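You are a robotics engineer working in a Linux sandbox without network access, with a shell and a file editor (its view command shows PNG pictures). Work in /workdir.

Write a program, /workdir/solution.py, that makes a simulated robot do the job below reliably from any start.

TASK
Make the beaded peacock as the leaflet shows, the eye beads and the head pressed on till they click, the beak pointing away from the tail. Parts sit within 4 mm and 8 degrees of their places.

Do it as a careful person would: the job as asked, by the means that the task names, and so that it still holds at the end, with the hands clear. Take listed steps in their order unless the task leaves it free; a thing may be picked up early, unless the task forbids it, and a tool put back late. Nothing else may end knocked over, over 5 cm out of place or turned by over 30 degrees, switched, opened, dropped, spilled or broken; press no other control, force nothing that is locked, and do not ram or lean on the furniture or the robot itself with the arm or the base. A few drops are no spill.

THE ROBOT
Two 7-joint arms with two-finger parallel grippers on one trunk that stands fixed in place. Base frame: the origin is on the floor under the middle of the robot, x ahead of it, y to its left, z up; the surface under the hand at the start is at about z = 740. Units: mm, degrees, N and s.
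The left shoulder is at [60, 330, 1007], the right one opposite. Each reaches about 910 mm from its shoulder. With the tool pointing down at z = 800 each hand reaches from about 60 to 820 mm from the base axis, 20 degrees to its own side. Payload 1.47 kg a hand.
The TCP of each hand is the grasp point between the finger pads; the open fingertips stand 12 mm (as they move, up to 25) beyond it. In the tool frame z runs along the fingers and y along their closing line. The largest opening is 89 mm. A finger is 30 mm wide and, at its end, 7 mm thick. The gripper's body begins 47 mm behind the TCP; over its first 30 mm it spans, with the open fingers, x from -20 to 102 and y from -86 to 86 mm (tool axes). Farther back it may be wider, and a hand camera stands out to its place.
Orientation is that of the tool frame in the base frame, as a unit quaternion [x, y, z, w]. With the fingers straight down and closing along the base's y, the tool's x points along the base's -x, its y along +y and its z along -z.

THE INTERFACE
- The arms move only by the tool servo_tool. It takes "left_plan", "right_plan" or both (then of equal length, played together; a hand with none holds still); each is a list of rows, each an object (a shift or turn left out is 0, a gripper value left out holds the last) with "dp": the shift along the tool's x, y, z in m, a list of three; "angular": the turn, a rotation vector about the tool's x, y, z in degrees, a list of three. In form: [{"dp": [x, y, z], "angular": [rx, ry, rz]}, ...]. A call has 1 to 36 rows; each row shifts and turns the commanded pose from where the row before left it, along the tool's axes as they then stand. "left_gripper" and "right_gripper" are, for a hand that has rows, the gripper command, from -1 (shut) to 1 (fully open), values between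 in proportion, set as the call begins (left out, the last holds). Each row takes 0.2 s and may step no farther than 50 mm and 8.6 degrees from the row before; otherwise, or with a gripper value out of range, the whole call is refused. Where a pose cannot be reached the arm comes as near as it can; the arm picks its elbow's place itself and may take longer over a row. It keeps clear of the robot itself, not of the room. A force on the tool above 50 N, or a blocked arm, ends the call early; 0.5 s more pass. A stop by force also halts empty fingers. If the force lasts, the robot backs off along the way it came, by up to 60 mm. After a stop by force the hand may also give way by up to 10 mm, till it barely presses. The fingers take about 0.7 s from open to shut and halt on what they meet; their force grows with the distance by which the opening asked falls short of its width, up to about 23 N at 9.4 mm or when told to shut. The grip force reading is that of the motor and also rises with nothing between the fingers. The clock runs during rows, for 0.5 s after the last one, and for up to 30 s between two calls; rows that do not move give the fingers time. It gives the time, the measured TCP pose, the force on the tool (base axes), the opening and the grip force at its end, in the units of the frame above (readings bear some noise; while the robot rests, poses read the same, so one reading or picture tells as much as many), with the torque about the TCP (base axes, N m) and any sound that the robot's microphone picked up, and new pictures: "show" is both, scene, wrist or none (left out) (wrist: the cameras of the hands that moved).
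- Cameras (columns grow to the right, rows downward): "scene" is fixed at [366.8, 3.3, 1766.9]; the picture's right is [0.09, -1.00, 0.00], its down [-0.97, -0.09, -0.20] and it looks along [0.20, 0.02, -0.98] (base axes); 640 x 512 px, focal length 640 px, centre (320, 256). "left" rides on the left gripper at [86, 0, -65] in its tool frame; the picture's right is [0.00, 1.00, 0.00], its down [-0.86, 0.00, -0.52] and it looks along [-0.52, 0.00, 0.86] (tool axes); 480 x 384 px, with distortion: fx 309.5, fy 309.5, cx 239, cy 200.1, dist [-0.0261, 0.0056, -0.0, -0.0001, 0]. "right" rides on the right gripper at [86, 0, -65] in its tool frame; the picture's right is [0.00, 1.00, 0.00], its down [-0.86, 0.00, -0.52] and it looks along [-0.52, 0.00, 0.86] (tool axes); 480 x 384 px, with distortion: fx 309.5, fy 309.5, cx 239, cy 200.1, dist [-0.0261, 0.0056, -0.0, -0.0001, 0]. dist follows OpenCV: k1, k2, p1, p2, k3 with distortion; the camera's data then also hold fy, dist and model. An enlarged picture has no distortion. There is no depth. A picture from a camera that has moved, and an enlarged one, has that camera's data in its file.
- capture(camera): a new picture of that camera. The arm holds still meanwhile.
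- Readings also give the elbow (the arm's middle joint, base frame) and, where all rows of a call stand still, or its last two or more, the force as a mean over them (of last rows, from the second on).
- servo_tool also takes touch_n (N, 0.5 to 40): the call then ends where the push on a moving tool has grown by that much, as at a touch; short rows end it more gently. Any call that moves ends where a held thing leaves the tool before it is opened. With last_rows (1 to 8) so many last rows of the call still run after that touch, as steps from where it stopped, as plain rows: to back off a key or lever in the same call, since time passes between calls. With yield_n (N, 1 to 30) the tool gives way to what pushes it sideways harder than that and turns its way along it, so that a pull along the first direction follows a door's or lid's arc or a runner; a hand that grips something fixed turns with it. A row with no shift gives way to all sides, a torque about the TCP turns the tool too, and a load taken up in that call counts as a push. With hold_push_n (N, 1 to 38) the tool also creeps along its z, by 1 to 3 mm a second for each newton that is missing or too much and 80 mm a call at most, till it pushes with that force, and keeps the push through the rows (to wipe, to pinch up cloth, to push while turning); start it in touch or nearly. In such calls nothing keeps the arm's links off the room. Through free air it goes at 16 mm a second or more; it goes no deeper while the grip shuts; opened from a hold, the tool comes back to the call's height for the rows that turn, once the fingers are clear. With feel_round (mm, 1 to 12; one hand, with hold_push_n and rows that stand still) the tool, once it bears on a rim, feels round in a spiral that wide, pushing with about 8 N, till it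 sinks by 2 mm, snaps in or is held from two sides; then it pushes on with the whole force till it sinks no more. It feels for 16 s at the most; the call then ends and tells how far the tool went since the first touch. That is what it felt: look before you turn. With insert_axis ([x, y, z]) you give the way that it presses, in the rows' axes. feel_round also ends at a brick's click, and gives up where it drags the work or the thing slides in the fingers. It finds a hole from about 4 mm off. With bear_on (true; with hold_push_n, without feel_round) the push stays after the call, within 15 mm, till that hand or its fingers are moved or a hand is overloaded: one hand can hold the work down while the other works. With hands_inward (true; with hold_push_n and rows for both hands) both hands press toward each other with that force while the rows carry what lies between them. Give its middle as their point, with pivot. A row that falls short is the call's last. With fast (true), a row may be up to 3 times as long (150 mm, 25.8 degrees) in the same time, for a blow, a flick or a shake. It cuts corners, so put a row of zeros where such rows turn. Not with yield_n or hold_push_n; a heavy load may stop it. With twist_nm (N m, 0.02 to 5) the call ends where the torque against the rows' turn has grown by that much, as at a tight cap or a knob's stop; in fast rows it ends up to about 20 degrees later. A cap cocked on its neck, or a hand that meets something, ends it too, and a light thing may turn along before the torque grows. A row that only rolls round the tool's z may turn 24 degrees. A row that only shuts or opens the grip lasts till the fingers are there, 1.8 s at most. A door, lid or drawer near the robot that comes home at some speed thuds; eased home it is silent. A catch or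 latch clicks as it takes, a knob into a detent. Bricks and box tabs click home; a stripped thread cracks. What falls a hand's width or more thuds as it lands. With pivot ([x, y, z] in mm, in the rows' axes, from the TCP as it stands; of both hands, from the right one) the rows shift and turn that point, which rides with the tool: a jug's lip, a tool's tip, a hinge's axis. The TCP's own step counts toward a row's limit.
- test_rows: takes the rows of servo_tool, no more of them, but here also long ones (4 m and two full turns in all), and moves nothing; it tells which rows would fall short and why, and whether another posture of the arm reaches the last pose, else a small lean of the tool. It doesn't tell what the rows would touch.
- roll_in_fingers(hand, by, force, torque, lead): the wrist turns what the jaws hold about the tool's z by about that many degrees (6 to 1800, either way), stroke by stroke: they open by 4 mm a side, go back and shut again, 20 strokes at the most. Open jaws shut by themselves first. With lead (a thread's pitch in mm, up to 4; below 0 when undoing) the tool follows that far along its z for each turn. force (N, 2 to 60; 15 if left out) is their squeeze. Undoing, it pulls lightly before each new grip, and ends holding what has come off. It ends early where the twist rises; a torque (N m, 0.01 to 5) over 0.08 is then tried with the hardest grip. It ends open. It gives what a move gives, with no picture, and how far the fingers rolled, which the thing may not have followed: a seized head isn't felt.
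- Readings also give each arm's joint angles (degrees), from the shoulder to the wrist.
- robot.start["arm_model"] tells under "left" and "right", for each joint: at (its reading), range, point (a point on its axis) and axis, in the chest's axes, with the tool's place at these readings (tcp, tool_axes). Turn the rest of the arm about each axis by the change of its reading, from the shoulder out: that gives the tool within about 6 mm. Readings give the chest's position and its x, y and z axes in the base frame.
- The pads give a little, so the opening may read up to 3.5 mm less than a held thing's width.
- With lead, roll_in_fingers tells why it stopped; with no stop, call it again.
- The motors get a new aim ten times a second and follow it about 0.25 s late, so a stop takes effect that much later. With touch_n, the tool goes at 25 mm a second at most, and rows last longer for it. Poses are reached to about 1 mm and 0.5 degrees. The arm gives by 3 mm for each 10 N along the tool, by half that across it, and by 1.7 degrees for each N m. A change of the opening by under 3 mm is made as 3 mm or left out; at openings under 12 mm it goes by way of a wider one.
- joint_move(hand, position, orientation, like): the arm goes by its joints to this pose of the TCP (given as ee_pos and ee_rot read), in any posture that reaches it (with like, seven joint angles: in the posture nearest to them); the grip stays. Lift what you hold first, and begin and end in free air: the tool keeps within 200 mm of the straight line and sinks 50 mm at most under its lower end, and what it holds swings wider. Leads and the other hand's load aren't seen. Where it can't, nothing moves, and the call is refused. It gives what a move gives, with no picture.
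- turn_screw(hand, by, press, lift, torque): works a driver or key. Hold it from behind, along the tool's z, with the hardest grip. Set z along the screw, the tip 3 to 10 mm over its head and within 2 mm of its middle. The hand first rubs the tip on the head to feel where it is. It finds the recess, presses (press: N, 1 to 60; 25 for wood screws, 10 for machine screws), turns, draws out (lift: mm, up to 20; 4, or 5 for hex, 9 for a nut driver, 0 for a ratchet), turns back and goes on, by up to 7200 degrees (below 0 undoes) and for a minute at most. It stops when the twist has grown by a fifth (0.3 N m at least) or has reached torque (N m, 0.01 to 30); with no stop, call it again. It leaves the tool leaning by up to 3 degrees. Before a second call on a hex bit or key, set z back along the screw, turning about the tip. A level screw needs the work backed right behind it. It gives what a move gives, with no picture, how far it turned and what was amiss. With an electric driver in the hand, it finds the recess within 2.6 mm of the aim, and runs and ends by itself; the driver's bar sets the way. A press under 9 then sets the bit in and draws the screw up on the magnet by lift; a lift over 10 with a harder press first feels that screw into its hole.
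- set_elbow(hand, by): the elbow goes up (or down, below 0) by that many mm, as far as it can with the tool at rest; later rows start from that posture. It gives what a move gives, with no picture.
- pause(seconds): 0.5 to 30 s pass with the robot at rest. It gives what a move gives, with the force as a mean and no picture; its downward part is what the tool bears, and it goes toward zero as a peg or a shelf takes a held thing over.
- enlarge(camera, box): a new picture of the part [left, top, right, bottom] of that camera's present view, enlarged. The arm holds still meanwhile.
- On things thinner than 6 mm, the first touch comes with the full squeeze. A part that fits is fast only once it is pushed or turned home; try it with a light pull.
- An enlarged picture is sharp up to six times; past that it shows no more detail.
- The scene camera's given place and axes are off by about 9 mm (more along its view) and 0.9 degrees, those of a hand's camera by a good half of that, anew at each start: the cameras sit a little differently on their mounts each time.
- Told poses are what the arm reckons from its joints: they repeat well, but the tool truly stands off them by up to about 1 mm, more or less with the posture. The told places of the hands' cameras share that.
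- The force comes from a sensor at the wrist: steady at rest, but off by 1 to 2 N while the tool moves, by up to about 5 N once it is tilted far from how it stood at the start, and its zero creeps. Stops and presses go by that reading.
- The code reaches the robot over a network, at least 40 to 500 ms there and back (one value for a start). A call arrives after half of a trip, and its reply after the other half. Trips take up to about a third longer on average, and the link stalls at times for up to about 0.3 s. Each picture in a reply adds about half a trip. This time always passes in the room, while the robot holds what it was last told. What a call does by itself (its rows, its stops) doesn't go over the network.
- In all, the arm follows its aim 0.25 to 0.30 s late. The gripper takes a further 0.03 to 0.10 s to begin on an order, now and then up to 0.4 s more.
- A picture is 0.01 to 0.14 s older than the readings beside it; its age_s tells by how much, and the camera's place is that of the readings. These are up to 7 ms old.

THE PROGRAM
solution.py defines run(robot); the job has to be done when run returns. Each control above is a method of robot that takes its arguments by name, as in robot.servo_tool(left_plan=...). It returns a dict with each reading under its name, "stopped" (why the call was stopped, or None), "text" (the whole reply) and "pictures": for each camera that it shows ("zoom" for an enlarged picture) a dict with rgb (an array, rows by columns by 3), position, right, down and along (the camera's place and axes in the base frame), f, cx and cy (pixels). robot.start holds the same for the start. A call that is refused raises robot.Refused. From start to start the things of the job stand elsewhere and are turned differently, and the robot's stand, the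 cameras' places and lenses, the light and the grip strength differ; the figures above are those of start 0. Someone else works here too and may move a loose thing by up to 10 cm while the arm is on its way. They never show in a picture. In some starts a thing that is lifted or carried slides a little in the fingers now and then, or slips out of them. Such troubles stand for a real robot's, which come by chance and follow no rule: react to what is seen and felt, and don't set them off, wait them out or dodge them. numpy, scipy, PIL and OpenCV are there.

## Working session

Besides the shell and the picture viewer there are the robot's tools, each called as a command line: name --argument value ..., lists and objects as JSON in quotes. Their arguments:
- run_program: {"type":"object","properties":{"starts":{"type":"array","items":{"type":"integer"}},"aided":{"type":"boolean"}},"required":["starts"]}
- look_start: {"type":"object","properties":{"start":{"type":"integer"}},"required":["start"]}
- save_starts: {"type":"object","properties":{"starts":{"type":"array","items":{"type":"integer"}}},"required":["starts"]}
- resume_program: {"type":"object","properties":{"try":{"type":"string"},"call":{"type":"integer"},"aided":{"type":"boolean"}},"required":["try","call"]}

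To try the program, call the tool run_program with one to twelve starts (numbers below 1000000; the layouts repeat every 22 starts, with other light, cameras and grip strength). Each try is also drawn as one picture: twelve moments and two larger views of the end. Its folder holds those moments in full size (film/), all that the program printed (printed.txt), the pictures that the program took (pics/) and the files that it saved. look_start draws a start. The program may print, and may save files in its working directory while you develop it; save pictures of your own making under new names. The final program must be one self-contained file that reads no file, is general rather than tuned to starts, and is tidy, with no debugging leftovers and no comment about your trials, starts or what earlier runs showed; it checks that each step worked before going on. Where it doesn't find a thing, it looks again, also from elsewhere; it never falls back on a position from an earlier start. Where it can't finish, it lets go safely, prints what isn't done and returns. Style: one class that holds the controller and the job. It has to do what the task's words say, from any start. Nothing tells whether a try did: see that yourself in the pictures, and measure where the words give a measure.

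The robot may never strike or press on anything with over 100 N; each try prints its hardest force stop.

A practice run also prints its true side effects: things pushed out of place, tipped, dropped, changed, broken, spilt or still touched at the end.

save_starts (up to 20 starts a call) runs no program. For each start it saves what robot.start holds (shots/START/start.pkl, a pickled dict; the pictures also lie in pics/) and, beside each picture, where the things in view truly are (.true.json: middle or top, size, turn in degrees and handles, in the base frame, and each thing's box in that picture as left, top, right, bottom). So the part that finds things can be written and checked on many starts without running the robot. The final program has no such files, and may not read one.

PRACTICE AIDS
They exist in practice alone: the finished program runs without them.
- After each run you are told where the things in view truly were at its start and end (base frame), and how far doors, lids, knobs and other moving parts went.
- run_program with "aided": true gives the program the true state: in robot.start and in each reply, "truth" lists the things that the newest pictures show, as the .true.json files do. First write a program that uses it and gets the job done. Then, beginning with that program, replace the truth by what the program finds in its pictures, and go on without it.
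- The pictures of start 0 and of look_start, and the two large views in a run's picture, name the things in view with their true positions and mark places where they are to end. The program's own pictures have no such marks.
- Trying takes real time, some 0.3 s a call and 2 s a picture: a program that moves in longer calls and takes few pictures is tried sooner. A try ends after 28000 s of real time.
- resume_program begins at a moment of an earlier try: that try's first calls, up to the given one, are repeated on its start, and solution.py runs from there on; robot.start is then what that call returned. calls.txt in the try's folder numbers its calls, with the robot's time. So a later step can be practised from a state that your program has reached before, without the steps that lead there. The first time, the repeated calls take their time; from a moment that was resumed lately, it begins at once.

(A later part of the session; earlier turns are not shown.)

run_program --starts '[124,125,126,127,128,129,130,131,132,133,134,135]'

```text
start 124: the program ran to its end; ended at 1561 s after 864 calls; force stops 0; side effects: none; picture: runs/033_start124/film.png
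truly, at the start (base frame, mm): peacock plinth middle [631.0, 22.0, 785.0], turned -108.0 degrees; quill middle [731.0, 365.0, 799.0], turned 90.0 degrees; large navy silk bead middle [620.0, 403.0, 757.0], turned -43.0 degrees; quill middle [731.0, 323.0, 799.0], turned 90.0 degrees; large teal silk bead middle [574.0, 254.0, 757.0], turned -127.0 degrees; quill middle [731.0, 281.0, 799.0], turned 90.0 degrees; large navy silk bead middle [817.0, 296.0, 757.0], turned 65.0 degrees; quill middle [732.0, 239.0, 799.0], turned 90.0 degrees; large teal silk bead middle [695.0, 145.0, 749.0], turned -177.0 degrees; quill middle [732.0, 197.0, 799.0], turned 90.0 degrees; large navy silk bead middle [691.0, 221.0, 766.0], turned 170.0 degrees; lapis body bead middle [641.0, -383.0, 761.0], turned 128.0 degrees; eye bead middle [800.0, -228.0, 753.0], turned -79.0 degrees; eye bead middle [755.0, -141.0, 762.0], turned -115.0 degrees; eye bead middle [705.0, -261.0, 762.0], turned 130.0 degrees; eye bead middle [579.0, -147.0, 753.0], turned 102.0 degrees
truly, at the end (base frame, mm): peacock plinth middle [631.0, 22.0, 785.0], turned -108.0 degrees; quill middle [641.0, -31.0, 826.0], turned 17.0 degrees; large navy silk bead middle [674.0, 74.0, 839.0], turned 126.0 degrees; quill middle [670.0, 61.0, 826.0], turned 167.0 degrees; large teal silk bead middle [666.0, 48.0, 858.0], turned 128.0 degrees; quill middle [663.0, 40.0, 841.0], turned 149.0 degrees; large navy silk bead middle [657.0, 15.0, 865.0], turned -20.0 degrees; quill middle [647.0, -11.0, 841.0], turned -4.0 degrees; large teal silk bead middle [644.0, -18.0, 858.0], turned 103.0 degrees; quill middle [656.0, 15.0, 846.0], turned -3.0 degrees; large navy silk bead middle [636.0, -45.0, 839.0], turned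 120.0 degrees; lapis body bead middle [608.0, 29.0, 797.0], turned 12.0 degrees; eye bead middle [627.0, -71.0, 866.0], turned 72.0 degrees; eye bead middle [657.0, 15.0, 904.0], turned -54.0 degrees; eye bead middle [682.0, 101.0, 866.0], turned -112.0 degrees; eye bead middle [670.0, 62.0, 894.0], turned -154.0 degrees
Trying again: the eye had to be moved toward the open
Trying again: the part cannot be placed in this grip
Trying again: the head was set down as it came
Trying again: the part cannot be placed in this grip
Trying again: the head was set down as it came
Trying again: the head needs another grasp
Trying again: the part cannot be placed in this grip
The peacock is complete.

start 125: the program ran to its end; ended at 1842 s after 1214 calls; force stops 0; side effects: none; picture: runs/033_start125/film.png
truly, at the start (base frame, mm): peacock plinth middle [650.0, 135.0, 785.0], turned -77.0 degrees; quill middle [681.0, 465.0, 799.0], turned 90.0 degrees; large navy silk bead middle [818.0, 504.0, 757.0], turned -8.0 degrees; quill middle [681.0, 423.0, 799.0], turned 90.0 degrees; large teal silk bead middle [512.0, 454.0, 757.0], turned -143.0 degrees; quill middle [681.0, 381.0, 799.0], turned 90.0 degrees; large navy silk bead middle [515.0, 352.0, 757.0], turned 47.0 degrees; quill middle [681.0, 339.0, 799.0], turned 90.0 degrees; large teal silk bead middle [642.0, 280.0, 766.0], turned 33.0 degrees; quill middle [681.0, 297.0, 799.0], turned 90.0 degrees; large navy silk bead middle [725.0, 371.0, 757.0], turned 126.0 degrees; lapis body bead middle [561.0, -182.0, 770.0], turned -180.0 degrees; eye bead middle [650.0, -187.0, 762.0], turned -125.0 degrees; eye bead middle [737.0, -89.0, 753.0], turned -10.0 degrees; eye bead middle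 [485.0, -15.0, 753.0], turned -11.0 degrees; eye bead middle [607.0, -113.0, 762.0], turned 139.0 degrees
truly, at the end (base frame, mm): peacock plinth middle [650.0, 135.0, 785.0], turned -77.0 degrees; quill middle [675.0, 142.0, 846.0], turned -9.0 degrees; large navy silk bead middle [675.0, 143.0, 865.0], turned 167.0 degrees; quill middle [681.0, 115.0, 841.0], turned -1.0 degrees; large teal silk bead middle [667.0, 175.0, 858.0], turned -53.0 degrees; quill middle [669.0, 167.0, 841.0], turned 179.0 degrees; large navy silk bead middle [661.0, 202.0, 839.0], turned 170.0 degrees; quill middle [664.0, 188.0, 826.0], turned -163.0 degrees; large teal silk bead middle [682.0, 107.0, 858.0], turned -10.0 degrees; quill middle [686.0, 94.0, 826.0], turned 24.0 degrees; large navy silk bead middle [690.0, 81.0, 839.0], turned 54.0 degrees; lapis body bead middle [626.0, 131.0, 797.0], turned -50.0 degrees; eye bead middle [696.0, 54.0, 866.0], turned -165.0 degrees; eye bead middle [675.0, 144.0, 904.0], turned -128.0 degrees; eye bead middle [664.0, 190.0, 894.0], turned 172.0 degrees; eye bead middle [685.0, 92.0, 894.0], turned 70.0 degrees
Trying again: the quill does not sit right
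Trying again: the quill did not go on
Trying again: the navy is no longer there
Trying again: the navy needs another grasp
Trying again: the navy is no longer there
Trying again: the navy is not to be seen in the fingers
Trying again: the navy is not to be seen in the fingers
Trying again: the navy is not to be seen in the fingers
Trying again: the navy is no longer there
Trying again: the eye had to be moved toward the open
Trying again: the eye had to be moved toward the open
Trying again: the head did not go on
The peacock is complete.

start 126: the program ran to its end; ended at 1475 s after 786 calls; force stops 0; side effects: none; picture: runs/033_start126/film.png
truly, at the start (base frame, mm): peacock plinth middle [581.0, -101.0, 785.0], turned 0.0 degrees; quill middle [682.0, 265.0, 799.0], turned 90.0 degrees; large navy silk bead middle [544.0, 340.0, 757.0], turned 8.0 degrees; quill middle [682.0, 223.0, 799.0], turned 90.0 degrees; large teal silk bead middle [763.0, 165.0, 757.0], turned -165.0 degrees; quill middle [682.0, 181.0, 799.0], turned 90.0 degrees; large navy silk bead middle [751.0, 223.0, 757.0], turned 157.0 degrees; quill middle [682.0, 139.0, 799.0], turned 90.0 degrees; large teal silk bead middle [586.0, 49.0, 749.0], turned -174.0 degrees; quill middle [682.0, 97.0, 799.0], turned 90.0 degrees; large navy silk bead middle [556.0, 136.0, 766.0], turned 138.0 degrees; lapis body bead middle [521.0, -378.0, 761.0], turned -119.0 degrees; eye bead middle [741.0, -279.0, 753.0], turned -28.0 degrees; eye bead middle [585.0, -331.0, 762.0], turned 19.0 degrees; eye bead middle [521.0, -306.0, 753.0], turned -167.0 degrees; eye bead middle [767.0, -370.0, 753.0], turned 63.0 degrees
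truly, at the end (base frame, mm): peacock plinth middle [581.0, -101.0, 785.0], turned 0.0 degrees; quill middle [533.0, -75.0, 826.0], turned -67.0 degrees; large navy silk bead middle [519.0, -75.0, 839.0], turned -61.0 degrees; quill middle [630.0, -75.0, 826.0], turned 90.0 degrees; large teal silk bead middle [547.0, -75.0, 858.0], turned 35.0 degrees; quill middle [555.0, -75.0, 841.0], turned -76.0 degrees; large navy silk bead middle [581.0, -75.0, 865.0], turned 97.0 degrees; quill middle [608.0, -75.0, 841.0], turned 105.0 degrees; large teal silk bead middle [616.0, -74.0, 858.0], turned 14.0 degrees; quill middle [581.0, -75.0, 846.0], turned 105.0 degrees; large navy silk bead middle [644.0, -75.0, 839.0], turned 124.0 degrees; lapis body bead middle [581.0, -124.0, 797.0], turned 176.0 degrees; eye bead middle [531.0, -75.0, 894.0], turned -32.0 degrees; eye bead middle [492.0, -75.0, 866.0], turned -53.0 degrees; eye bead middle [671.0, -75.0, 866.0], turned 125.0 degrees; eye bead middle [580.0, -76.0, 904.0], turned 113.0 degrees
Trying again: the teal needs another grasp
Trying again: the hand did not get there
Trying again: the hand did not get there
Trying again: the hand did not get there
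Trying again: the hand did not get there
Trying again: the hand did not get there
Trying again: the hand did not get there
The peacock is complete.

start 127: the program ran to its end; ended at 1475 s after 873 calls; force stops 0; side effects: none; picture: runs/033_start127/film.png
truly, at the start (base frame, mm): peacock plinth middle [637.0, -10.0, 785.0], turned 178.0 degrees; quill middle [732.0, 365.0, 799.0], turned 90.0 degrees; large navy silk bead middle [675.0, 385.0, 766.0], turned -53.0 degrees; quill middle [732.0, 323.0, 799.0], turned 90.0 degrees; large teal silk bead middle [584.0, 281.0, 757.0], turned -10.0 degrees; quill middle [732.0, 281.0, 799.0], turned 90.0 degrees; large navy silk bead middle [797.0, 317.0, 757.0], turned 23.0 degrees; quill middle [732.0, 239.0, 799.0], turned 90.0 degrees; large teal silk bead middle [604.0, 380.0, 766.0], turned 18.0 degrees; quill middle [732.0, 197.0, 799.0], turned 90.0 degrees; large navy silk bead middle [657.0, 276.0, 766.0], turned 28.0 degrees; lapis body bead middle [596.0, -281.0, 770.0], turned 14.0 degrees; eye bead middle [680.0, -171.0, 762.0], turned -150.0 degrees; eye bead middle [563.0, -132.0, 753.0], turned 148.0 degrees; eye bead middle [794.0, -276.0, 753.0], turned -113.0 degrees; eye bead middle [788.0, -220.0, 753.0], turned -27.0 degrees
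truly, at the end (base frame, mm): peacock plinth middle [637.0, -10.0, 785.0], turned 178.0 degrees; large navy silk bead middle [573.0, -33.0, 839.0], turned -133.0 degrees; quill middle [684.0, -38.0, 826.0], turned 77.0 degrees; large teal silk bead middle [670.0, -37.0, 858.0], turned -9.0 degrees; large navy silk bead middle [637.0, -37.0, 865.0], turned 1.0 degrees; large teal silk bead middle [601.0, -34.0, 858.0], turned -134.0 degrees; quill middle [637.0, -36.0, 846.0], turned 103.0 degrees; large navy silk bead middle [698.0, -39.0, 839.0], turned -33.0 degrees; lapis body bead middle [637.0, 14.0, 797.0], turned 106.0 degrees; eye bead middle [726.0, -40.0, 866.0], turned -173.0 degrees; eye bead middle [686.0, -38.0, 894.0], turned 21.0 degrees; eye bead middle [546.0, -32.0, 866.0], turned -22.0 degrees; eye bead middle [586.0, -33.0, 894.0], turned -71.0 degrees; eye bead middle [639.0, -37.0, 904.0], turned -158.0 degrees; peacock head middle [638.0, 19.0, 849.0], turned 179.0 degrees; polishing cloth middle [630.0, 600.0, 758.0], its own corners [[682.0, 676.0, 741.0], [631.0, 683.0, 748.0], [607.0, 506.0, 741.0], [713.0, 586.0, 753.0]], 29% lying open
Trying again: the eye needs another grasp
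Trying again: the eye needs another grasp
Trying again: the eye has left the fingers
The peacock is complete.

start 128: the program ran to its end; ended at 1751 s after 916 calls; force stops 0; side effects: none; picture: runs/033_start128/film.png
truly, at the start (base frame, mm): peacock plinth middle [633.0, 11.0, 785.0], turned -82.0 degrees; quill middle [681.0, 315.0, 799.0], turned 90.0 degrees; large navy silk bead middle [606.0, 333.0, 766.0], turned 144.0 degrees; quill middle [682.0, 273.0, 799.0], turned 90.0 degrees; large teal silk bead middle [514.0, 213.0, 749.0], turned -93.0 degrees; quill middle [682.0, 231.0, 799.0], turned 90.0 degrees; large navy silk bead middle [760.0, 240.0, 757.0], turned 99.0 degrees; quill middle [682.0, 189.0, 799.0], turned 90.0 degrees; large teal silk bead middle [570.0, 144.0, 766.0], turned 71.0 degrees; quill middle [682.0, 147.0, 799.0], turned 90.0 degrees; large navy silk bead middle [769.0, 306.0, 757.0], turned -104.0 degrees; lapis body bead middle [585.0, -423.0, 761.0], turned 180.0 degrees; eye bead middle [730.0, -336.0, 753.0], turned 59.0 degrees; eye bead middle [753.0, -285.0, 753.0], turned 128.0 degrees; eye bead middle [649.0, -335.0, 762.0], turned 122.0 degrees; eye bead middle [569.0, -260.0, 762.0], turned 61.0 degrees
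truly, at the end (base frame, mm): peacock plinth middle [633.0, 10.0, 785.0], turned -82.0 degrees; quill middle [653.0, 62.0, 826.0], turned -174.0 degrees; large navy silk bead middle [651.0, 76.0, 839.0], turned 34.0 degrees; quill middle [666.0, -34.0, 826.0], turned 19.0 degrees; large teal silk bead middle [663.0, -21.0, 858.0], turned -43.0 degrees; quill middle [655.0, 40.0, 841.0], turned -158.0 degrees; large navy silk bead middle [659.0, 12.0, 865.0], turned 53.0 degrees; quill middle [662.0, -12.0, 841.0], turned 21.0 degrees; large teal silk bead middle [654.0, 49.0, 858.0], turned -175.0 degrees; quill middle [659.0, 13.0, 846.0], turned 23.0 degrees; large navy silk bead middle [668.0, -48.0, 839.0], turned -176.0 degrees; lapis body bead middle [610.0, 7.0, 797.0], turned 77.0 degrees; eye bead middle [665.0, -36.0, 894.0], turned 121.0 degrees; eye bead middle [652.0, 64.0, 894.0], turned -73.0 degrees; eye bead middle [672.0, -75.0, 866.0], turned 104.0 degrees; eye bead middle [648.0, 103.0, 866.0], turned -85.0 degrees
Trying again: the eye needs another grasp
Trying again: the fingers did not close on the eye
Trying again: the head needs another grasp
Trying again: the head needs another grasp
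Trying again: the head sticks to its board
The peacock is complete.

start 129: the program ran to its end; ended at 1585 s after 996 calls; force stops 0; side effects: none; picture: runs/033_start129/film.png
truly, at the start (base frame, mm): peacock plinth middle [521.0, 24.0, 785.0], turned 119.0 degrees; quill middle [631.0, 365.0, 799.0], turned 90.0 degrees; large navy silk bead middle [580.0, 184.0, 766.0], turned -134.0 degrees; quill middle [631.0, 323.0, 799.0], turned 90.0 degrees; large teal silk bead middle [675.0, 238.0, 757.0], turned -180.0 degrees; quill middle [631.0, 281.0, 799.0], turned 90.0 degrees; large navy silk bead middle [708.0, 290.0, 757.0], turned -69.0 degrees; quill middle [632.0, 239.0, 799.0], turned 90.0 degrees; large teal silk bead middle [484.0, 198.0, 757.0], turned 73.0 degrees; quill middle [632.0, 197.0, 799.0], turned 90.0 degrees; large navy silk bead middle [585.0, 299.0, 766.0], turned -136.0 degrees; lapis body bead middle [536.0, -345.0, 761.0], turned -179.0 degrees; eye bead middle [653.0, -163.0, 762.0], turned -171.0 degrees; eye bead middle [555.0, -173.0, 762.0], turned 4.0 degrees; eye bead middle [459.0, -266.0, 753.0], turned -130.0 degrees; eye bead middle [690.0, -286.0, 753.0], turned -117.0 degrees
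truly, at the end (base frame, mm): peacock plinth middle [521.0, 23.0, 785.0], turned 119.0 degrees; quill middle [475.0, 53.0, 826.0], turned -161.0 degrees; large navy silk bead middle [468.0, 65.0, 839.0], turned -156.0 degrees; quill middle [522.0, -31.0, 826.0], turned 19.0 degrees; large teal silk bead middle [482.0, 41.0, 858.0], turned -63.0 degrees; quill middle [511.0, -13.0, 841.0], turned 43.0 degrees; large navy silk bead middle [497.0, 11.0, 865.0], turned 36.0 degrees; quill middle [498.0, 11.0, 846.0], turned -172.0 degrees; large teal silk bead middle [516.0, -20.0, 858.0], turned 10.0 degrees; quill middle [485.0, 34.0, 841.0], turned -136.0 degrees; large navy silk bead middle [529.0, -44.0, 839.0], turned 172.0 degrees; lapis body bead middle [542.0, 35.0, 797.0], turned -148.0 degrees; eye bead middle [523.0, -33.0, 894.0], turned 142.0 degrees; eye bead middle [474.0, 55.0, 894.0], turned -53.0 degrees; eye bead middle [543.0, -68.0, 866.0], turned 12.0 degrees; eye bead middle [454.0, 89.0, 866.0], turned -52.0 degrees
Trying again: the hand did not get there
Trying again: the quill did not go on
Trying again: the quill is not to be seen in the fingers
Trying again: the quill was set down as it came
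Trying again: the fingers did not close on the quill
Trying again: the eye needs another grasp
Trying again: the fingers did not close on the eye
The peacock is complete.

start 130: the program ran to its end; ended at 1494 s after 833 calls; force stops 0; side effects: none; picture: runs/033_start130/film.png
truly, at the start (base frame, mm): peacock plinth middle [610.0, 43.0, 785.0], turned 55.0 degrees; quill middle [681.0, 365.0, 799.0], turned 90.0 degrees; large navy silk bead middle [555.0, 378.0, 766.0], turned 125.0 degrees; quill middle [681.0, 323.0, 799.0], turned 90.0 degrees; large teal silk bead middle [532.0, 284.0, 757.0], turned 171.0 degrees; quill middle [681.0, 281.0, 799.0], turned 90.0 degrees; large navy silk bead middle [635.0, 320.0, 766.0], turned -55.0 degrees; quill middle [682.0, 239.0, 799.0], turned 90.0 degrees; large teal silk bead middle [618.0, 188.0, 766.0], turned 115.0 degrees; quill middle [682.0, 197.0, 799.0], turned 90.0 degrees; large navy silk bead middle [555.0, 230.0, 766.0], turned 1.0 degrees; lapis body bead middle [535.0, -298.0, 761.0], turned 118.0 degrees; eye bead middle [675.0, -246.0, 762.0], turned -58.0 degrees; eye bead middle [743.0, -176.0, 753.0], turned -109.0 degrees; eye bead middle [547.0, -208.0, 762.0], turned -77.0 degrees; eye bead middle [600.0, -202.0, 762.0], turned 61.0 degrees
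truly, at the end (base frame, mm): peacock plinth middle [610.0, 43.0, 785.0], turned 55.0 degrees; quill middle [616.0, 97.0, 826.0], turned 156.0 degrees; large navy silk bead middle [554.0, 6.0, 839.0], turned 25.0 degrees; quill middle [562.0, 18.0, 826.0], turned -23.0 degrees; large teal silk bead middle [570.0, 28.0, 858.0], turned 44.0 degrees; quill middle [575.0, 35.0, 841.0], turned -32.0 degrees; large navy silk bead middle [590.0, 58.0, 865.0], turned -18.0 degrees; quill middle [604.0, 80.0, 841.0], turned 159.0 degrees; large teal silk bead middle [609.0, 86.0, 858.0], turned -162.0 degrees; quill middle [589.0, 58.0, 846.0], turned 160.0 degrees; large navy silk bead middle [624.0, 109.0, 839.0], turned 86.0 degrees; lapis body bead middle [630.0, 30.0, 797.0], turned 61.0 degrees; eye bead middle [618.0, 99.0, 894.0], turned -157.0 degrees; eye bead middle [590.0, 59.0, 904.0], turned 49.0 degrees; eye bead middle [539.0, -17.0, 866.0], turned 87.0 degrees; eye bead middle [640.0, 132.0, 866.0], turned -155.0 degrees
Trying again: the quill does not sit right
Trying again: the quill is not at its place
Trying again: the eye had to be moved toward the open
The peacock is complete.

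start 131: the program ran to its end; ended at 8463 s after 3920 calls; force stops 1, the hardest at 81 N; side effects: none; picture: runs/033_start131/film.png
truly, at the start (base frame, mm): peacock plinth middle [637.0, 141.0, 785.0], turned -21.0 degrees; quill middle [751.0, 469.0, 799.0], turned 86.0 degrees; large navy silk bead middle [582.0, 497.0, 757.0], turned -66.0 degrees; quill middle [747.0, 427.0, 799.0], turned 86.0 degrees; large teal silk bead middle [581.0, 424.0, 757.0], turned 136.0 degrees; quill middle [744.0, 385.0, 799.0], turned 86.0 degrees; large navy silk bead middle [652.0, 361.0, 766.0], turned 86.0 degrees; quill middle [741.0, 343.0, 799.0], turned 86.0 degrees; large teal silk bead middle [582.0, 294.0, 757.0], turned 17.0 degrees; quill middle [738.0, 301.0, 799.0], turned 86.0 degrees; large navy silk bead middle [697.0, 341.0, 766.0], turned 14.0 degrees; lapis body bead middle [646.0, -260.0, 761.0], turned 32.0 degrees; eye bead middle [695.0, -185.0, 762.0], turned 164.0 degrees; eye bead middle [805.0, -74.0, 753.0], turned 34.0 degrees; eye bead middle [578.0, -132.0, 753.0], turned 123.0 degrees; eye bead middle [805.0, -145.0, 753.0], turned 32.0 degrees
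truly, at the end (base frame, mm): peacock plinth middle [523.0, 269.0, 790.0], turned 47.0 degrees; quill middle [498.0, 291.0, 848.0], turned 120.0 degrees; large navy silk bead middle [456.0, 246.0, 841.0], turned -48.0 degrees; quill middle [517.0, 311.0, 842.0], turned 92.0 degrees; large teal silk bead middle [520.0, 318.0, 859.0], turned 161.0 degrees; quill middle [481.0, 271.0, 843.0], turned -84.0 degrees; large navy silk bead middle [541.0, 337.0, 841.0], turned -105.0 degrees; quill middle [533.0, 325.0, 828.0], turned 127.0 degrees; large teal silk bead middle [473.0, 267.0, 859.0], turned -84.0 degrees; quill middle [467.0, 255.0, 828.0], turned -33.0 degrees; large navy silk bead middle [496.0, 293.0, 867.0], turned 66.0 degrees; lapis body bead middle [646.0, -260.0, 761.0], turned 32.0 degrees; eye bead middle [434.0, 228.0, 868.0], turned -18.0 degrees; eye bead middle [492.0, 296.0, 905.0], turned -26.0 degrees; eye bead middle [556.0, 360.0, 868.0], turned -138.0 degrees; eye bead middle [527.0, 333.0, 895.0], turned -152.0 degrees
Trying again: the plinth is not where it was
Trying again: the plinth is not where it was
Trying again: the plinth is not where it was
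Trying again: the plinth is not where it was
Trying again: the plinth is not where it was
Trying again: the plinth is not where it was
Trying again: the eye is not at its place
Trying again: no quill is to be seen
Trying again: no quill is to be seen
Trying again: no quill is to be seen
Trying again: no quill is to be seen
Trying again: no quill is to be seen
Trying again: no quill is to be seen
Trying again: no quill is to be seen
Trying again: no quill is to be seen
Trying again: no quill is to be seen
Trying again: no quill is to be seen
Trying again: no quill is to be seen
Trying again: no quill is to be seen
Trying again: no quill is to be seen
Trying again: no quill is to be seen
Trying again: no quill is to be seen
Trying again: no quill is to be seen
Trying again: no quill is to be seen
Trying again: no quill is to be seen
Trying again: no quill is to be seen
Trying again: no quill is to be seen
Trying again: no quill is to be seen
Not done: quill 1, quill 2, quill 3, navy 1, navy 3, teal 2, eye 1, eye 2, eye 3, body, head

start 132: the program ran to its end; ended at 1497 s after 816 calls; force stops 0; side effects: none; picture: runs/033_start132/film.png
truly, at the start (base frame, mm): peacock plinth middle [594.0, -12.0, 785.0], turned 174.0 degrees; quill middle [682.0, 365.0, 799.0], turned 90.0 degrees; large navy silk bead middle [569.0, 157.0, 757.0], turned -169.0 degrees; quill middle [682.0, 323.0, 799.0], turned 90.0 degrees; large teal silk bead middle [525.0, 296.0, 757.0], turned -87.0 degrees; quill middle [682.0, 281.0, 799.0], turned 90.0 degrees; large navy silk bead middle [580.0, 242.0, 766.0], turned -88.0 degrees; quill middle [682.0, 239.0, 799.0], turned 90.0 degrees; large teal silk bead middle [534.0, 201.0, 757.0], turned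 -27.0 degrees; quill middle [682.0, 197.0, 799.0], turned 90.0 degrees; large navy silk bead middle [612.0, 288.0, 766.0], turned 102.0 degrees; lapis body bead middle [594.0, -360.0, 761.0], turned 177.0 degrees; eye bead middle [743.0, -199.0, 753.0], turned 21.0 degrees; eye bead middle [596.0, -225.0, 762.0], turned 80.0 degrees; eye bead middle [737.0, -235.0, 753.0], turned 55.0 degrees; eye bead middle [668.0, -296.0, 762.0], turned 85.0 degrees
truly, at the end (base frame, mm): peacock plinth middle [594.0, -12.0, 785.0], turned 174.0 degrees; quill middle [617.0, -41.0, 841.0], turned -23.0 degrees; large navy silk bead middle [529.0, -32.0, 839.0], turned -98.0 degrees; quill middle [639.0, -43.0, 826.0], turned 73.0 degrees; large teal silk bead middle [626.0, -41.0, 858.0], turned 87.0 degrees; quill middle [543.0, -33.0, 826.0], turned -85.0 degrees; large navy silk bead middle [653.0, -44.0, 839.0], turned 143.0 degrees; quill middle [564.0, -35.0, 841.0], turned 42.0 degrees; large teal silk bead middle [556.0, -34.0, 858.0], turned 147.0 degrees; quill middle [590.0, -37.0, 846.0], turned -141.0 degrees; large navy silk bead middle [589.0, -37.0, 865.0], turned 54.0 degrees; lapis body bead middle [596.0, 11.0, 797.0], turned -33.0 degrees; eye bead middle [541.0, -32.0, 894.0], turned -50.0 degrees; eye bead middle [501.0, -29.0, 866.0], turned -17.0 degrees; eye bead middle [588.0, -37.0, 904.0], turned -112.0 degrees; eye bead middle [641.0, -42.0, 894.0], turned 179.0 degrees
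Trying again: the quill is no longer there
Trying again: the quill is no longer there
The peacock is complete.

start 133: the program ran to its end; ended at 1620 s after 976 calls; force stops 0; side effects: none; picture: runs/033_start133/film.png
truly, at the start (base frame, mm): peacock plinth middle [616.0, -7.0, 785.0], turned -64.0 degrees; quill middle [681.0, 315.0, 799.0], turned 90.0 degrees; large navy silk bead middle [652.0, 127.0, 766.0], turned -81.0 degrees; quill middle [682.0, 273.0, 799.0], turned 90.0 degrees; large teal silk bead middle [727.0, 306.0, 757.0], turned 62.0 degrees; quill middle [682.0, 231.0, 799.0], turned 90.0 degrees; large navy silk bead middle [651.0, 257.0, 766.0], turned 28.0 degrees; quill middle [682.0, 189.0, 799.0], turned 90.0 degrees; quill middle [682.0, 147.0, 799.0], turned 90.0 degrees; large navy silk bead middle [605.0, 195.0, 766.0], turned 54.0 degrees; lapis body bead middle [538.0, -411.0, 761.0], turned 149.0 degrees; eye bead middle [657.0, -229.0, 762.0], turned 21.0 degrees; eye bead middle [738.0, -242.0, 753.0], turned -13.0 degrees; eye bead middle [638.0, -309.0, 762.0], turned 51.0 degrees; eye bead middle [596.0, -197.0, 762.0], turned -59.0 degrees; eye bead middle [755.0, -329.0, 753.0], turned -19.0 degrees
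truly, at the end (base frame, mm): peacock plinth middle [616.0, -7.0, 785.0], turned -64.0 degrees; quill middle [618.0, 48.0, 826.0], turned 95.0 degrees; large navy silk bead middle [639.0, 6.0, 865.0], turned -5.0 degrees; large teal silk bead middle [655.0, -27.0, 858.0], turned 6.0 degrees; quill middle [628.0, 29.0, 841.0], turned -140.0 degrees; large navy silk bead middle [667.0, -51.0, 839.0], turned -54.0 degrees; large teal silk bead middle [624.0, 36.0, 858.0], turned 105.0 degrees; quill middle [639.0, 6.0, 846.0], turned -53.0 degrees; large navy silk bead middle [611.0, 60.0, 839.0], turned -12.0 degrees; lapis body bead middle [594.0, -17.0, 797.0], turned 71.0 degrees; eye bead middle [678.0, -77.0, 866.0], turned 98.0 degrees; eye bead middle [639.0, 7.0, 904.0], turned 132.0 degrees; eye bead middle [599.0, 85.0, 866.0], turned -67.0 degrees; eye bead middle [662.0, -40.0, 894.0], turned -156.0 degrees; eye bead middle [617.0, 49.0, 894.0], turned -83.0 degrees; peacock head middle [590.0, -20.0, 849.0], turned -61.0 degrees
Trying again: the quill is no longer there
Trying again: the eye needs another grasp
Trying again: the eye needs another grasp
The peacock is complete.

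start 134: the program ran to its end; ended at 1576 s after 842 calls; force stops 0; side effects: none; picture: runs/033_start134/film.png
truly, at the start (base frame, mm): peacock plinth middle [551.0, -46.0, 785.0], turned -142.0 degrees; quill middle [631.0, 315.0, 799.0], turned 90.0 degrees; large navy silk bead middle [583.0, 339.0, 766.0], turned -146.0 degrees; quill middle [632.0, 273.0, 799.0], turned 90.0 degrees; large teal silk bead middle [712.0, 272.0, 757.0], turned 101.0 degrees; quill middle [632.0, 231.0, 799.0], turned 90.0 degrees; large navy silk bead middle [591.0, 183.0, 766.0], turned -178.0 degrees; quill middle [632.0, 189.0, 799.0], turned 90.0 degrees; large teal silk bead middle [559.0, 123.0, 766.0], turned 131.0 degrees; quill middle [632.0, 147.0, 799.0], turned 90.0 degrees; large navy silk bead middle [462.0, 167.0, 757.0], turned 139.0 degrees; lapis body bead middle [503.0, -326.0, 770.0], turned -50.0 degrees; eye bead middle [696.0, -210.0, 753.0], turned 72.0 degrees; eye bead middle [470.0, -277.0, 753.0], turned -137.0 degrees; eye bead middle [623.0, -340.0, 762.0], turned -47.0 degrees; eye bead middle [577.0, -200.0, 769.0], turned 90.0 degrees
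truly, at the end (base frame, mm): peacock plinth middle [551.0, -46.0, 785.0], turned -142.0 degrees; quill middle [605.0, -36.0, 826.0], turned 125.0 degrees; large navy silk bead middle [569.0, -65.0, 865.0], turned 51.0 degrees; quill middle [529.0, -96.0, 826.0], turned -17.0 degrees; large teal silk bead middle [540.0, -88.0, 858.0], turned 139.0 degrees; quill middle [588.0, -49.0, 841.0], turned 143.0 degrees; large navy silk bead middle [518.0, -104.0, 839.0], turned -92.0 degrees; quill middle [547.0, -83.0, 841.0], turned -38.0 degrees; large teal silk bead middle [594.0, -44.0, 858.0], turned 66.0 degrees; quill middle [568.0, -65.0, 846.0], turned 144.0 degrees; large navy silk bead middle [616.0, -27.0, 839.0], turned 21.0 degrees; lapis body bead middle [537.0, -27.0, 797.0], turned 23.0 degrees; eye bead middle [606.0, -33.0, 894.0], turned -132.0 degrees; eye bead middle [528.0, -97.0, 894.0], turned -65.0 degrees; eye bead middle [638.0, -10.0, 866.0], turned -179.0 degrees; eye bead middle [496.0, -121.0, 866.0], turned -93.0 degrees
Trying again: the quill has left the fingers
Trying again: the hand did not get there
The peacock is complete.

start 135: the program ran to its end; ended at 1647 s after 869 calls; force stops 0; side effects: none; picture: runs/033_start135/film.png
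truly, at the start (base frame, mm): peacock plinth middle [604.0, 23.0, 785.0], turned -21.0 degrees; quill middle [681.0, 365.0, 799.0], turned 90.0 degrees; large navy silk bead middle [555.0, 179.0, 766.0], turned -6.0 degrees; quill middle [681.0, 323.0, 799.0], turned 90.0 degrees; large teal silk bead middle [630.0, 217.0, 766.0], turned -1.0 degrees; quill middle [681.0, 281.0, 799.0], turned 90.0 degrees; large navy silk bead middle [513.0, 277.0, 757.0], turned -139.0 degrees; quill middle [682.0, 239.0, 799.0], turned 90.0 degrees; large teal silk bead middle [707.0, 161.0, 757.0], turned 34.0 degrees; quill middle [682.0, 197.0, 799.0], turned 90.0 degrees; large navy silk bead middle [754.0, 343.0, 757.0], turned -2.0 degrees; lapis body bead middle [536.0, -355.0, 761.0], turned 64.0 degrees; eye bead middle [619.0, -163.0, 762.0], turned -5.0 degrees; eye bead middle [651.0, -260.0, 762.0], turned 79.0 degrees; eye bead middle [732.0, -187.0, 754.0], turned 48.0 degrees; eye bead middle [491.0, -216.0, 753.0], turned -29.0 degrees
truly, at the end (base frame, mm): peacock plinth middle [604.0, 23.0, 785.0], turned -21.0 degrees; quill middle [658.0, 30.0, 826.0], turned 69.0 degrees; large navy silk bead middle [671.0, 25.0, 839.0], turned 74.0 degrees; quill middle [568.0, 65.0, 826.0], turned 129.0 degrees; large teal silk bead middle [580.0, 59.0, 858.0], turned -175.0 degrees; quill middle [588.0, 56.0, 841.0], turned 112.0 degrees; large navy silk bead middle [555.0, 70.0, 839.0], turned -132.0 degrees; quill middle [638.0, 38.0, 841.0], turned 83.0 degrees; large teal silk bead middle [645.0, 34.0, 858.0], turned 99.0 degrees; quill middle [612.0, 47.0, 846.0], turned 85.0 degrees; large navy silk bead middle [612.0, 47.0, 865.0], turned -179.0 degrees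; lapis body bead middle [595.0, 2.0, 797.0], turned 37.0 degrees; eye bead middle [611.0, 46.0, 904.0], turned 144.0 degrees; eye bead middle [697.0, 15.0, 866.0], turned 169.0 degrees; eye bead middle [529.0, 80.0, 866.0], turned -31.0 degrees; eye bead middle [660.0, 29.0, 894.0], turned -44.0 degrees
Trying again: the hand did not get there
Trying again: the head had to be moved toward the open
The peacock is complete.
```

```bash
cd /workdir; ls runs/033_start131 runs/033_start131/film; ls runs/033_start131/pics | wc -l; head -5 runs/033_start131/calls.txt | cut -c1-300; grep -n -i -E "force|stop" runs/033_start131/calls.txt | grep -v touch | head -20 | cut -c1-300
```

```text
runs/033_start131:
calls.txt
film
film.png
pics
printed.txt
solution.py

runs/033_start131/film:
00_0s.png
01_108s.png
02_419s.png
03_795s.png
04_1208s.png
05_1833s.png
06_2844s.png
07_3517s.png
08_4340s.png
09_5363s.png
10_7353s.png
11_8463s.png
2152
1 3.8 s joint_move
2 5.6 s joint_move
3 7.4 s joint_move
4 9.8 s joint_move
5 12.0 s joint_move
```

View /workdir/runs/033_start131/film.png

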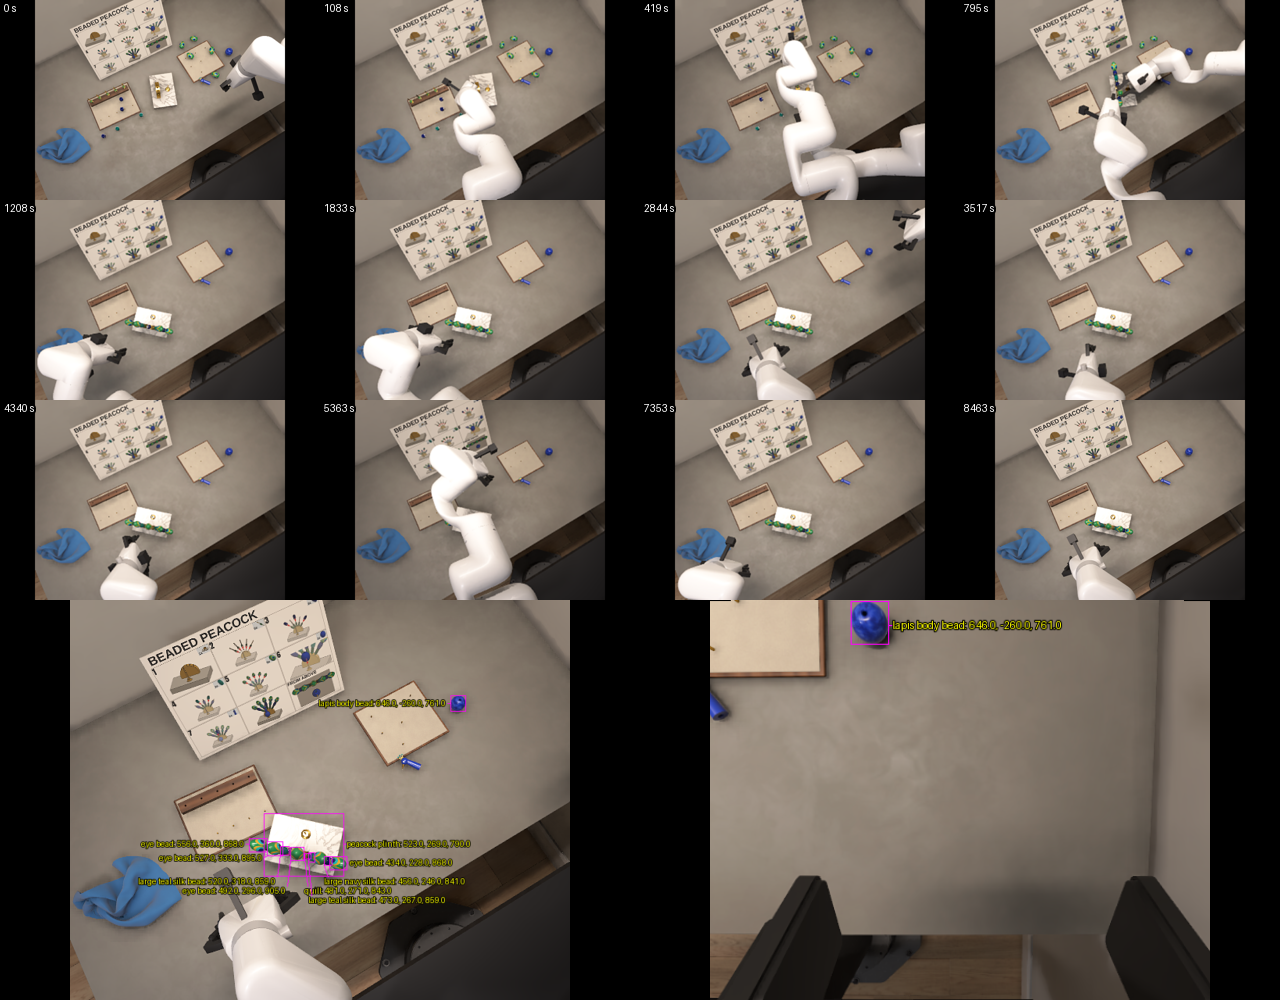

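```bash
cd /workdir && awk '$2>770 && $2<1260' runs/033_start131/calls.txt | cut -c1-160 | awk '{printf "%s | ", $0} NR%4==0{print ""}' | head -120; ls runs/033_start131/pics | head -8; cat dev/sheet.py
```

```text
498 770.1 s servo_tool | 499 770.9 s servo_tool | 500 771.7 s servo_tool | 501 773.3 s servo_tool | 
502 775.1 s servo_tool | 503 776.1 s servo_tool | 504 777.5 s servo_tool | 505 778.7 s servo_tool | 
506 779.5 s servo_tool | 507 780.3 s servo_tool | 508 781.2 s servo_tool | 509 782.8 s servo_tool | 
510 784.5 s servo_tool | 511 785.4 s servo_tool | 512 787.0 s servo_tool | 513 787.8 s servo_tool | 
514 788.7 s servo_tool | 515 789.5 s servo_tool | 516 790.3 s servo_tool | 517 791.1 s servo_tool | 
518 792.0 s servo_tool | 519 792.8 s servo_tool | 520 793.6 s servo_tool | 521 794.4 s servo_tool | 
522 795.4 s servo_tool | 523 796.6 s servo_tool | 524 798.2 s servo_tool | 525 799.6 s servo_tool | 
526 799.8 s enlarge | 527 799.9 s enlarge | 528 809.9 s servo_tool | 529 812.3 s joint_move | 
530 813.7 s servo_tool | 531 815.7 s joint_move | 532 817.7 s joint_move | 533 817.8 s enlarge | 
534 819.0 s servo_tool | 535 821.6 s servo_tool | 536 823.3 s servo_tool | 537 824.2 s servo_tool | 
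538 825.8 s servo_tool | 539 828.0 s joint_move | 540 829.8 s joint_move | 541 831.8 s servo_tool | 
542 833.0 s servo_tool | 543 834.7 s servo_tool | 544 836.4 s servo_tool | 545 837.8 s servo_tool | 
546 837.9 s enlarge | 547 842.3 s servo_tool | 548 844.9 s joint_move | 549 847.0 s joint_move | 
550 854.9 s servo_tool | 551 855.0 s enlarge | 552 856.5 s servo_tool | 553 858.9 s servo_tool | 
554 860.9 s servo_tool | 555 861.7 s servo_tool | 556 863.2 s servo_tool | 557 865.6 s joint_move | 
558 867.4 s joint_move | 559 875.3 s servo_tool | 560 877.6 s joint_move | 561 879.0 s servo_tool | 
562 879.1 s enlarge | 563 882.5 s joint_move | 564 884.0 s joint_move | 565 884.1 s enlarge | 
566 887.3 s joint_move | 567 887.4 s enlarge | 568 890.6 s joint_move | 569 890.7 s enlarge | 
570 892.0 s servo_tool | 571 893.0 s servo_tool | 572 894.6 s servo_tool | 573 895.4 s servo_tool | 
574 896.2 s servo_tool | 575 897.2 s servo_tool | 576 898.0 s servo_tool | 577 898.8 s servo_tool | 
578 899.7 s servo_tool | 579 900.5 s servo_tool | 580 901.3 s servo_tool | 581 902.1 s servo_tool | 
582 903.1 s servo_tool | 583 903.9 s servo_tool | 584 904.7 s servo_tool | 585 905.5 s servo_tool | 
586 906.3 s servo_tool | 587 907.4 s servo_tool | 588 909.0 s servo_tool | 589 910.6 s servo_tool | 
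590 910.6 s enlarge | 591 910.8 s enlarge | 592 919.9 s servo_tool | 593 922.0 s joint_move | 
594 923.8 s joint_move | 595 925.2 s servo_tool | 596 927.0 s joint_move | 597 928.8 s joint_move | 
598 930.8 s servo_tool | 599 930.9 s enlarge | 600 932.6 s servo_tool | 601 935.1 s servo_tool | 
602 936.7 s servo_tool | 603 937.7 s servo_tool | 604 939.1 s servo_tool | 605 941.7 s joint_move | 
606 942.9 s servo_tool | 607 944.8 s servo_tool | 608 946.4 s servo_tool | 609 947.9 s servo_tool | 
610 948.0 s enlarge | 611 952.5 s servo_tool | 612 954.6 s joint_move | 613 956.4 s joint_move | 
614 956.5 s enlarge | 615 958.0 s servo_tool | 616 960.4 s servo_tool | 617 962.2 s servo_tool | 
618 963.1 s servo_tool | 619 964.5 s servo_tool | 620 967.0 s joint_move | 621 970.3 s joint_move | 
622 973.5 s servo_tool | 623 973.7 s enlarge | 624 977.2 s joint_move | 625 977.4 s enlarge | 
626 980.3 s joint_move | 627 982.1 s servo_tool | 628 983.7 s joint_move | 629 985.3 s joint_move | 
630 988.1 s joint_move | 631 990.1 s servo_tool | 632 992.4 s joint_move | 633 994.4 s joint_move | 
634 994.5 s enlarge | 635 996.5 s joint_move | 636 996.6 s enlarge | 637 999.0 s joint_move | 
638 999.2 s enlarge | 639 1001.3 s joint_move | 640 1001.4 s enlarge | 641 1003.4 s joint_move | 
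642 1004.9 s joint_move | 643 1007.5 s joint_move | 644 1009.6 s joint_move | 645 1009.7 s enlarge | 
646 1012.4 s joint_move | 647 1014.3 s joint_move | 648 1016.1 s joint_move | 649 1018.0 s joint_move | 
650 1018.1 s enlarge | 651 1020.6 s joint_move | 652 1020.7 s enlarge | 653 1023.8 s joint_move | 
654 1023.9 s enlarge | 655 1030.5 s joint_move | 656 1034.2 s joint_move | 657 1037.5 s servo_tool | 
658 1037.5 s enlarge | 659 1041.0 s joint_move | 660 1041.1 s enlarge | 661 1044.0 s joint_move | 
662 1045.5 s servo_tool | 663 1047.3 s joint_move | 664 1048.8 s joint_move | 665 1051.0 s servo_tool | 
666 1053.4 s joint_move | 667 1055.2 s joint_move | 668 1058.4 s joint_move | 669 1060.3 s joint_move | 
670 1060.4 s enlarge | 671 1062.4 s joint_move | 672 1062.5 s enlarge | 673 1065.0 s joint_move | 
674 1065.1 s enlarge | 675 1067.2 s joint_move | 676 1067.3 s enlarge | 677 1069.2 s joint_move | 
678 1070.9 s joint_move | 679 1073.5 s joint_move | 680 1075.5 s joint_move | 681 1075.7 s enlarge | 
682 1078.3 s joint_move | 683 1080.2 s joint_move | 684 1082.0 s joint_move | 685 1083.9 s joint_move | 
686 1084.0 s enlarge | 687 1086.4 s joint_move | 688 1086.5 s enlarge | 689 1089.0 s joint_move | 
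690 1089.2 s enlarge | 691 1094.9 s joint_move | 692 1097.3 s joint_move | 693 1099.9 s joint_move | 
694 1100.0 s enlarge | 695 1102.6 s joint_move | 696 1104.6 s joint_move | 697 1104.7 s enlarge | 
698 1107.4 s joint_move | 699 1109.3 s joint_move | 700 1109.4 s enlarge | 701 1112.0 s joint_move | 
702 1113.9 s joint_move | 703 1114.1 s enlarge | 704 1116.9 s joint_move | 705 1117.0 s enlarge | 
706 1119.7 s joint_move | 707 1119.8 s enlarge | 708 1125.5 s joint_move | 709 1127.4 s joint_move | 
710 1129.3 s joint_move | 711 1132.7 s joint_move | 712 1134.8 s joint_move | 713 1136.2 s servo_tool | 
714 1136.3 s enlarge | 715 1138.6 s joint_move | 716 1138.7 s enlarge | 717 1140.6 s joint_move | 
718 1142.1 s servo_tool | 719 1145.0 s joint_move | 720 1147.1 s joint_move | 721 1149.4 s joint_move | 
722 1151.3 s joint_move | 723 1151.4 s enlarge | 724 1153.5 s joint_move | 725 1153.6 s enlarge | 
726 1156.0 s joint_move | 727 1156.1 s enlarge | 728 1158.3 s joint_move | 729 1158.3 s enlarge | 
730 1161.1 s joint_move | 731 1162.6 s joint_move | 732 1165.9 s joint_move | 733 1167.9 s joint_move | 
734 1168.0 s enlarge | 735 1170.5 s joint_move | 736 1172.4 s joint_move | 737 1174.2 s joint_move | 
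738 1176.1 s joint_move | 739 1176.2 s enlarge | 740 1178.7 s joint_move | 741 1178.8 s enlarge | 
742 1181.4 s joint_move | 743 1181.5 s enlarge | 744 1184.7 s joint_move | 745 1186.2 s joint_move | 
746 1189.8 s joint_move | 747 1189.8 s enlarge | 748 1192.4 s joint_move | 749 1194.4 s joint_move | 
750 1194.5 s enlarge | 751 1197.3 s joint_move | 752 1200.0 s joint_move | 753 1200.1 s enlarge | 
754 1202.7 s joint_move | 755 1204.6 s joint_move | 756 1204.7 s enlarge | 757 1207.7 s joint_move | 
758 1207.8 s enlarge | 759 1210.8 s joint_move | 760 1210.9 s enlarge | 761 1217.2 s joint_move | 
762 1219.9 s joint_move | 763 1221.8 s joint_move | 764 1225.2 s joint_move | 765 1227.2 s servo_tool | 
766 1229.2 s servo_tool | 767 1230.9 s servo_tool | 768 1232.3 s servo_tool | 769 1232.4 s enlarge | 
770 1236.2 s servo_tool | 771 1238.7 s joint_move | 772 1240.8 s joint_move | 773 1242.9 s joint_move | 
774 1244.3 s servo_tool | 775 1244.4 s enlarge | 776 1246.0 s servo_tool | 777 1248.4 s servo_tool | 
778 1250.0 s servo_tool | 779 1250.8 s servo_tool | 780 1252.2 s servo_tool | 781 1254.6 s joint_move | 
782 1256.2 s joint_move | 783 1258.5 s servo_tool | 784 1258.6 s enlarge | 000_left.json
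000_left.png
000_right.json
000_right.png
000_scene.json
000_scene.png
010_zoom.json
010_zoom.png
import sys,cv2,numpy as np
def sheet(files,out,cols=3,scale=1.0,label=True):
    ims=[]
    for f in files:
        im=cv2.imread(f) if isinstance(f,str) else f
        if scale!=1: im=cv2.resize(im,None,fx=scale,fy=scale,interpolation=cv2.INTER_AREA if scale<1 else cv2.INTER_CUBIC)
        if label and isinstance(f,str): cv2.putText(im,f.split('/')[-1][:-4],(3,14),0,0.45,(0,255,255),1)
        ims.append(im)
    H=max(i.shape[0] for i in ims);W=max(i.shape[1] for i in ims)
    ims=[cv2.copyMakeBorder(i,0,H-i.shape[0],0,W-i.shape[1],cv2.BORDER_CONSTANT) for i in ims]
    while len(ims)%cols: ims.append(ims[0]*0)
    cv2.imwrite(out,np.vstack([np.hstack(ims[i:i+cols]) for i in range(0,len(ims),cols)]))
if __name__=='__main__':
    sheet(sys.argv[4:],sys.argv[1],int(sys.argv[2]),float(sys.argv[3]))
```

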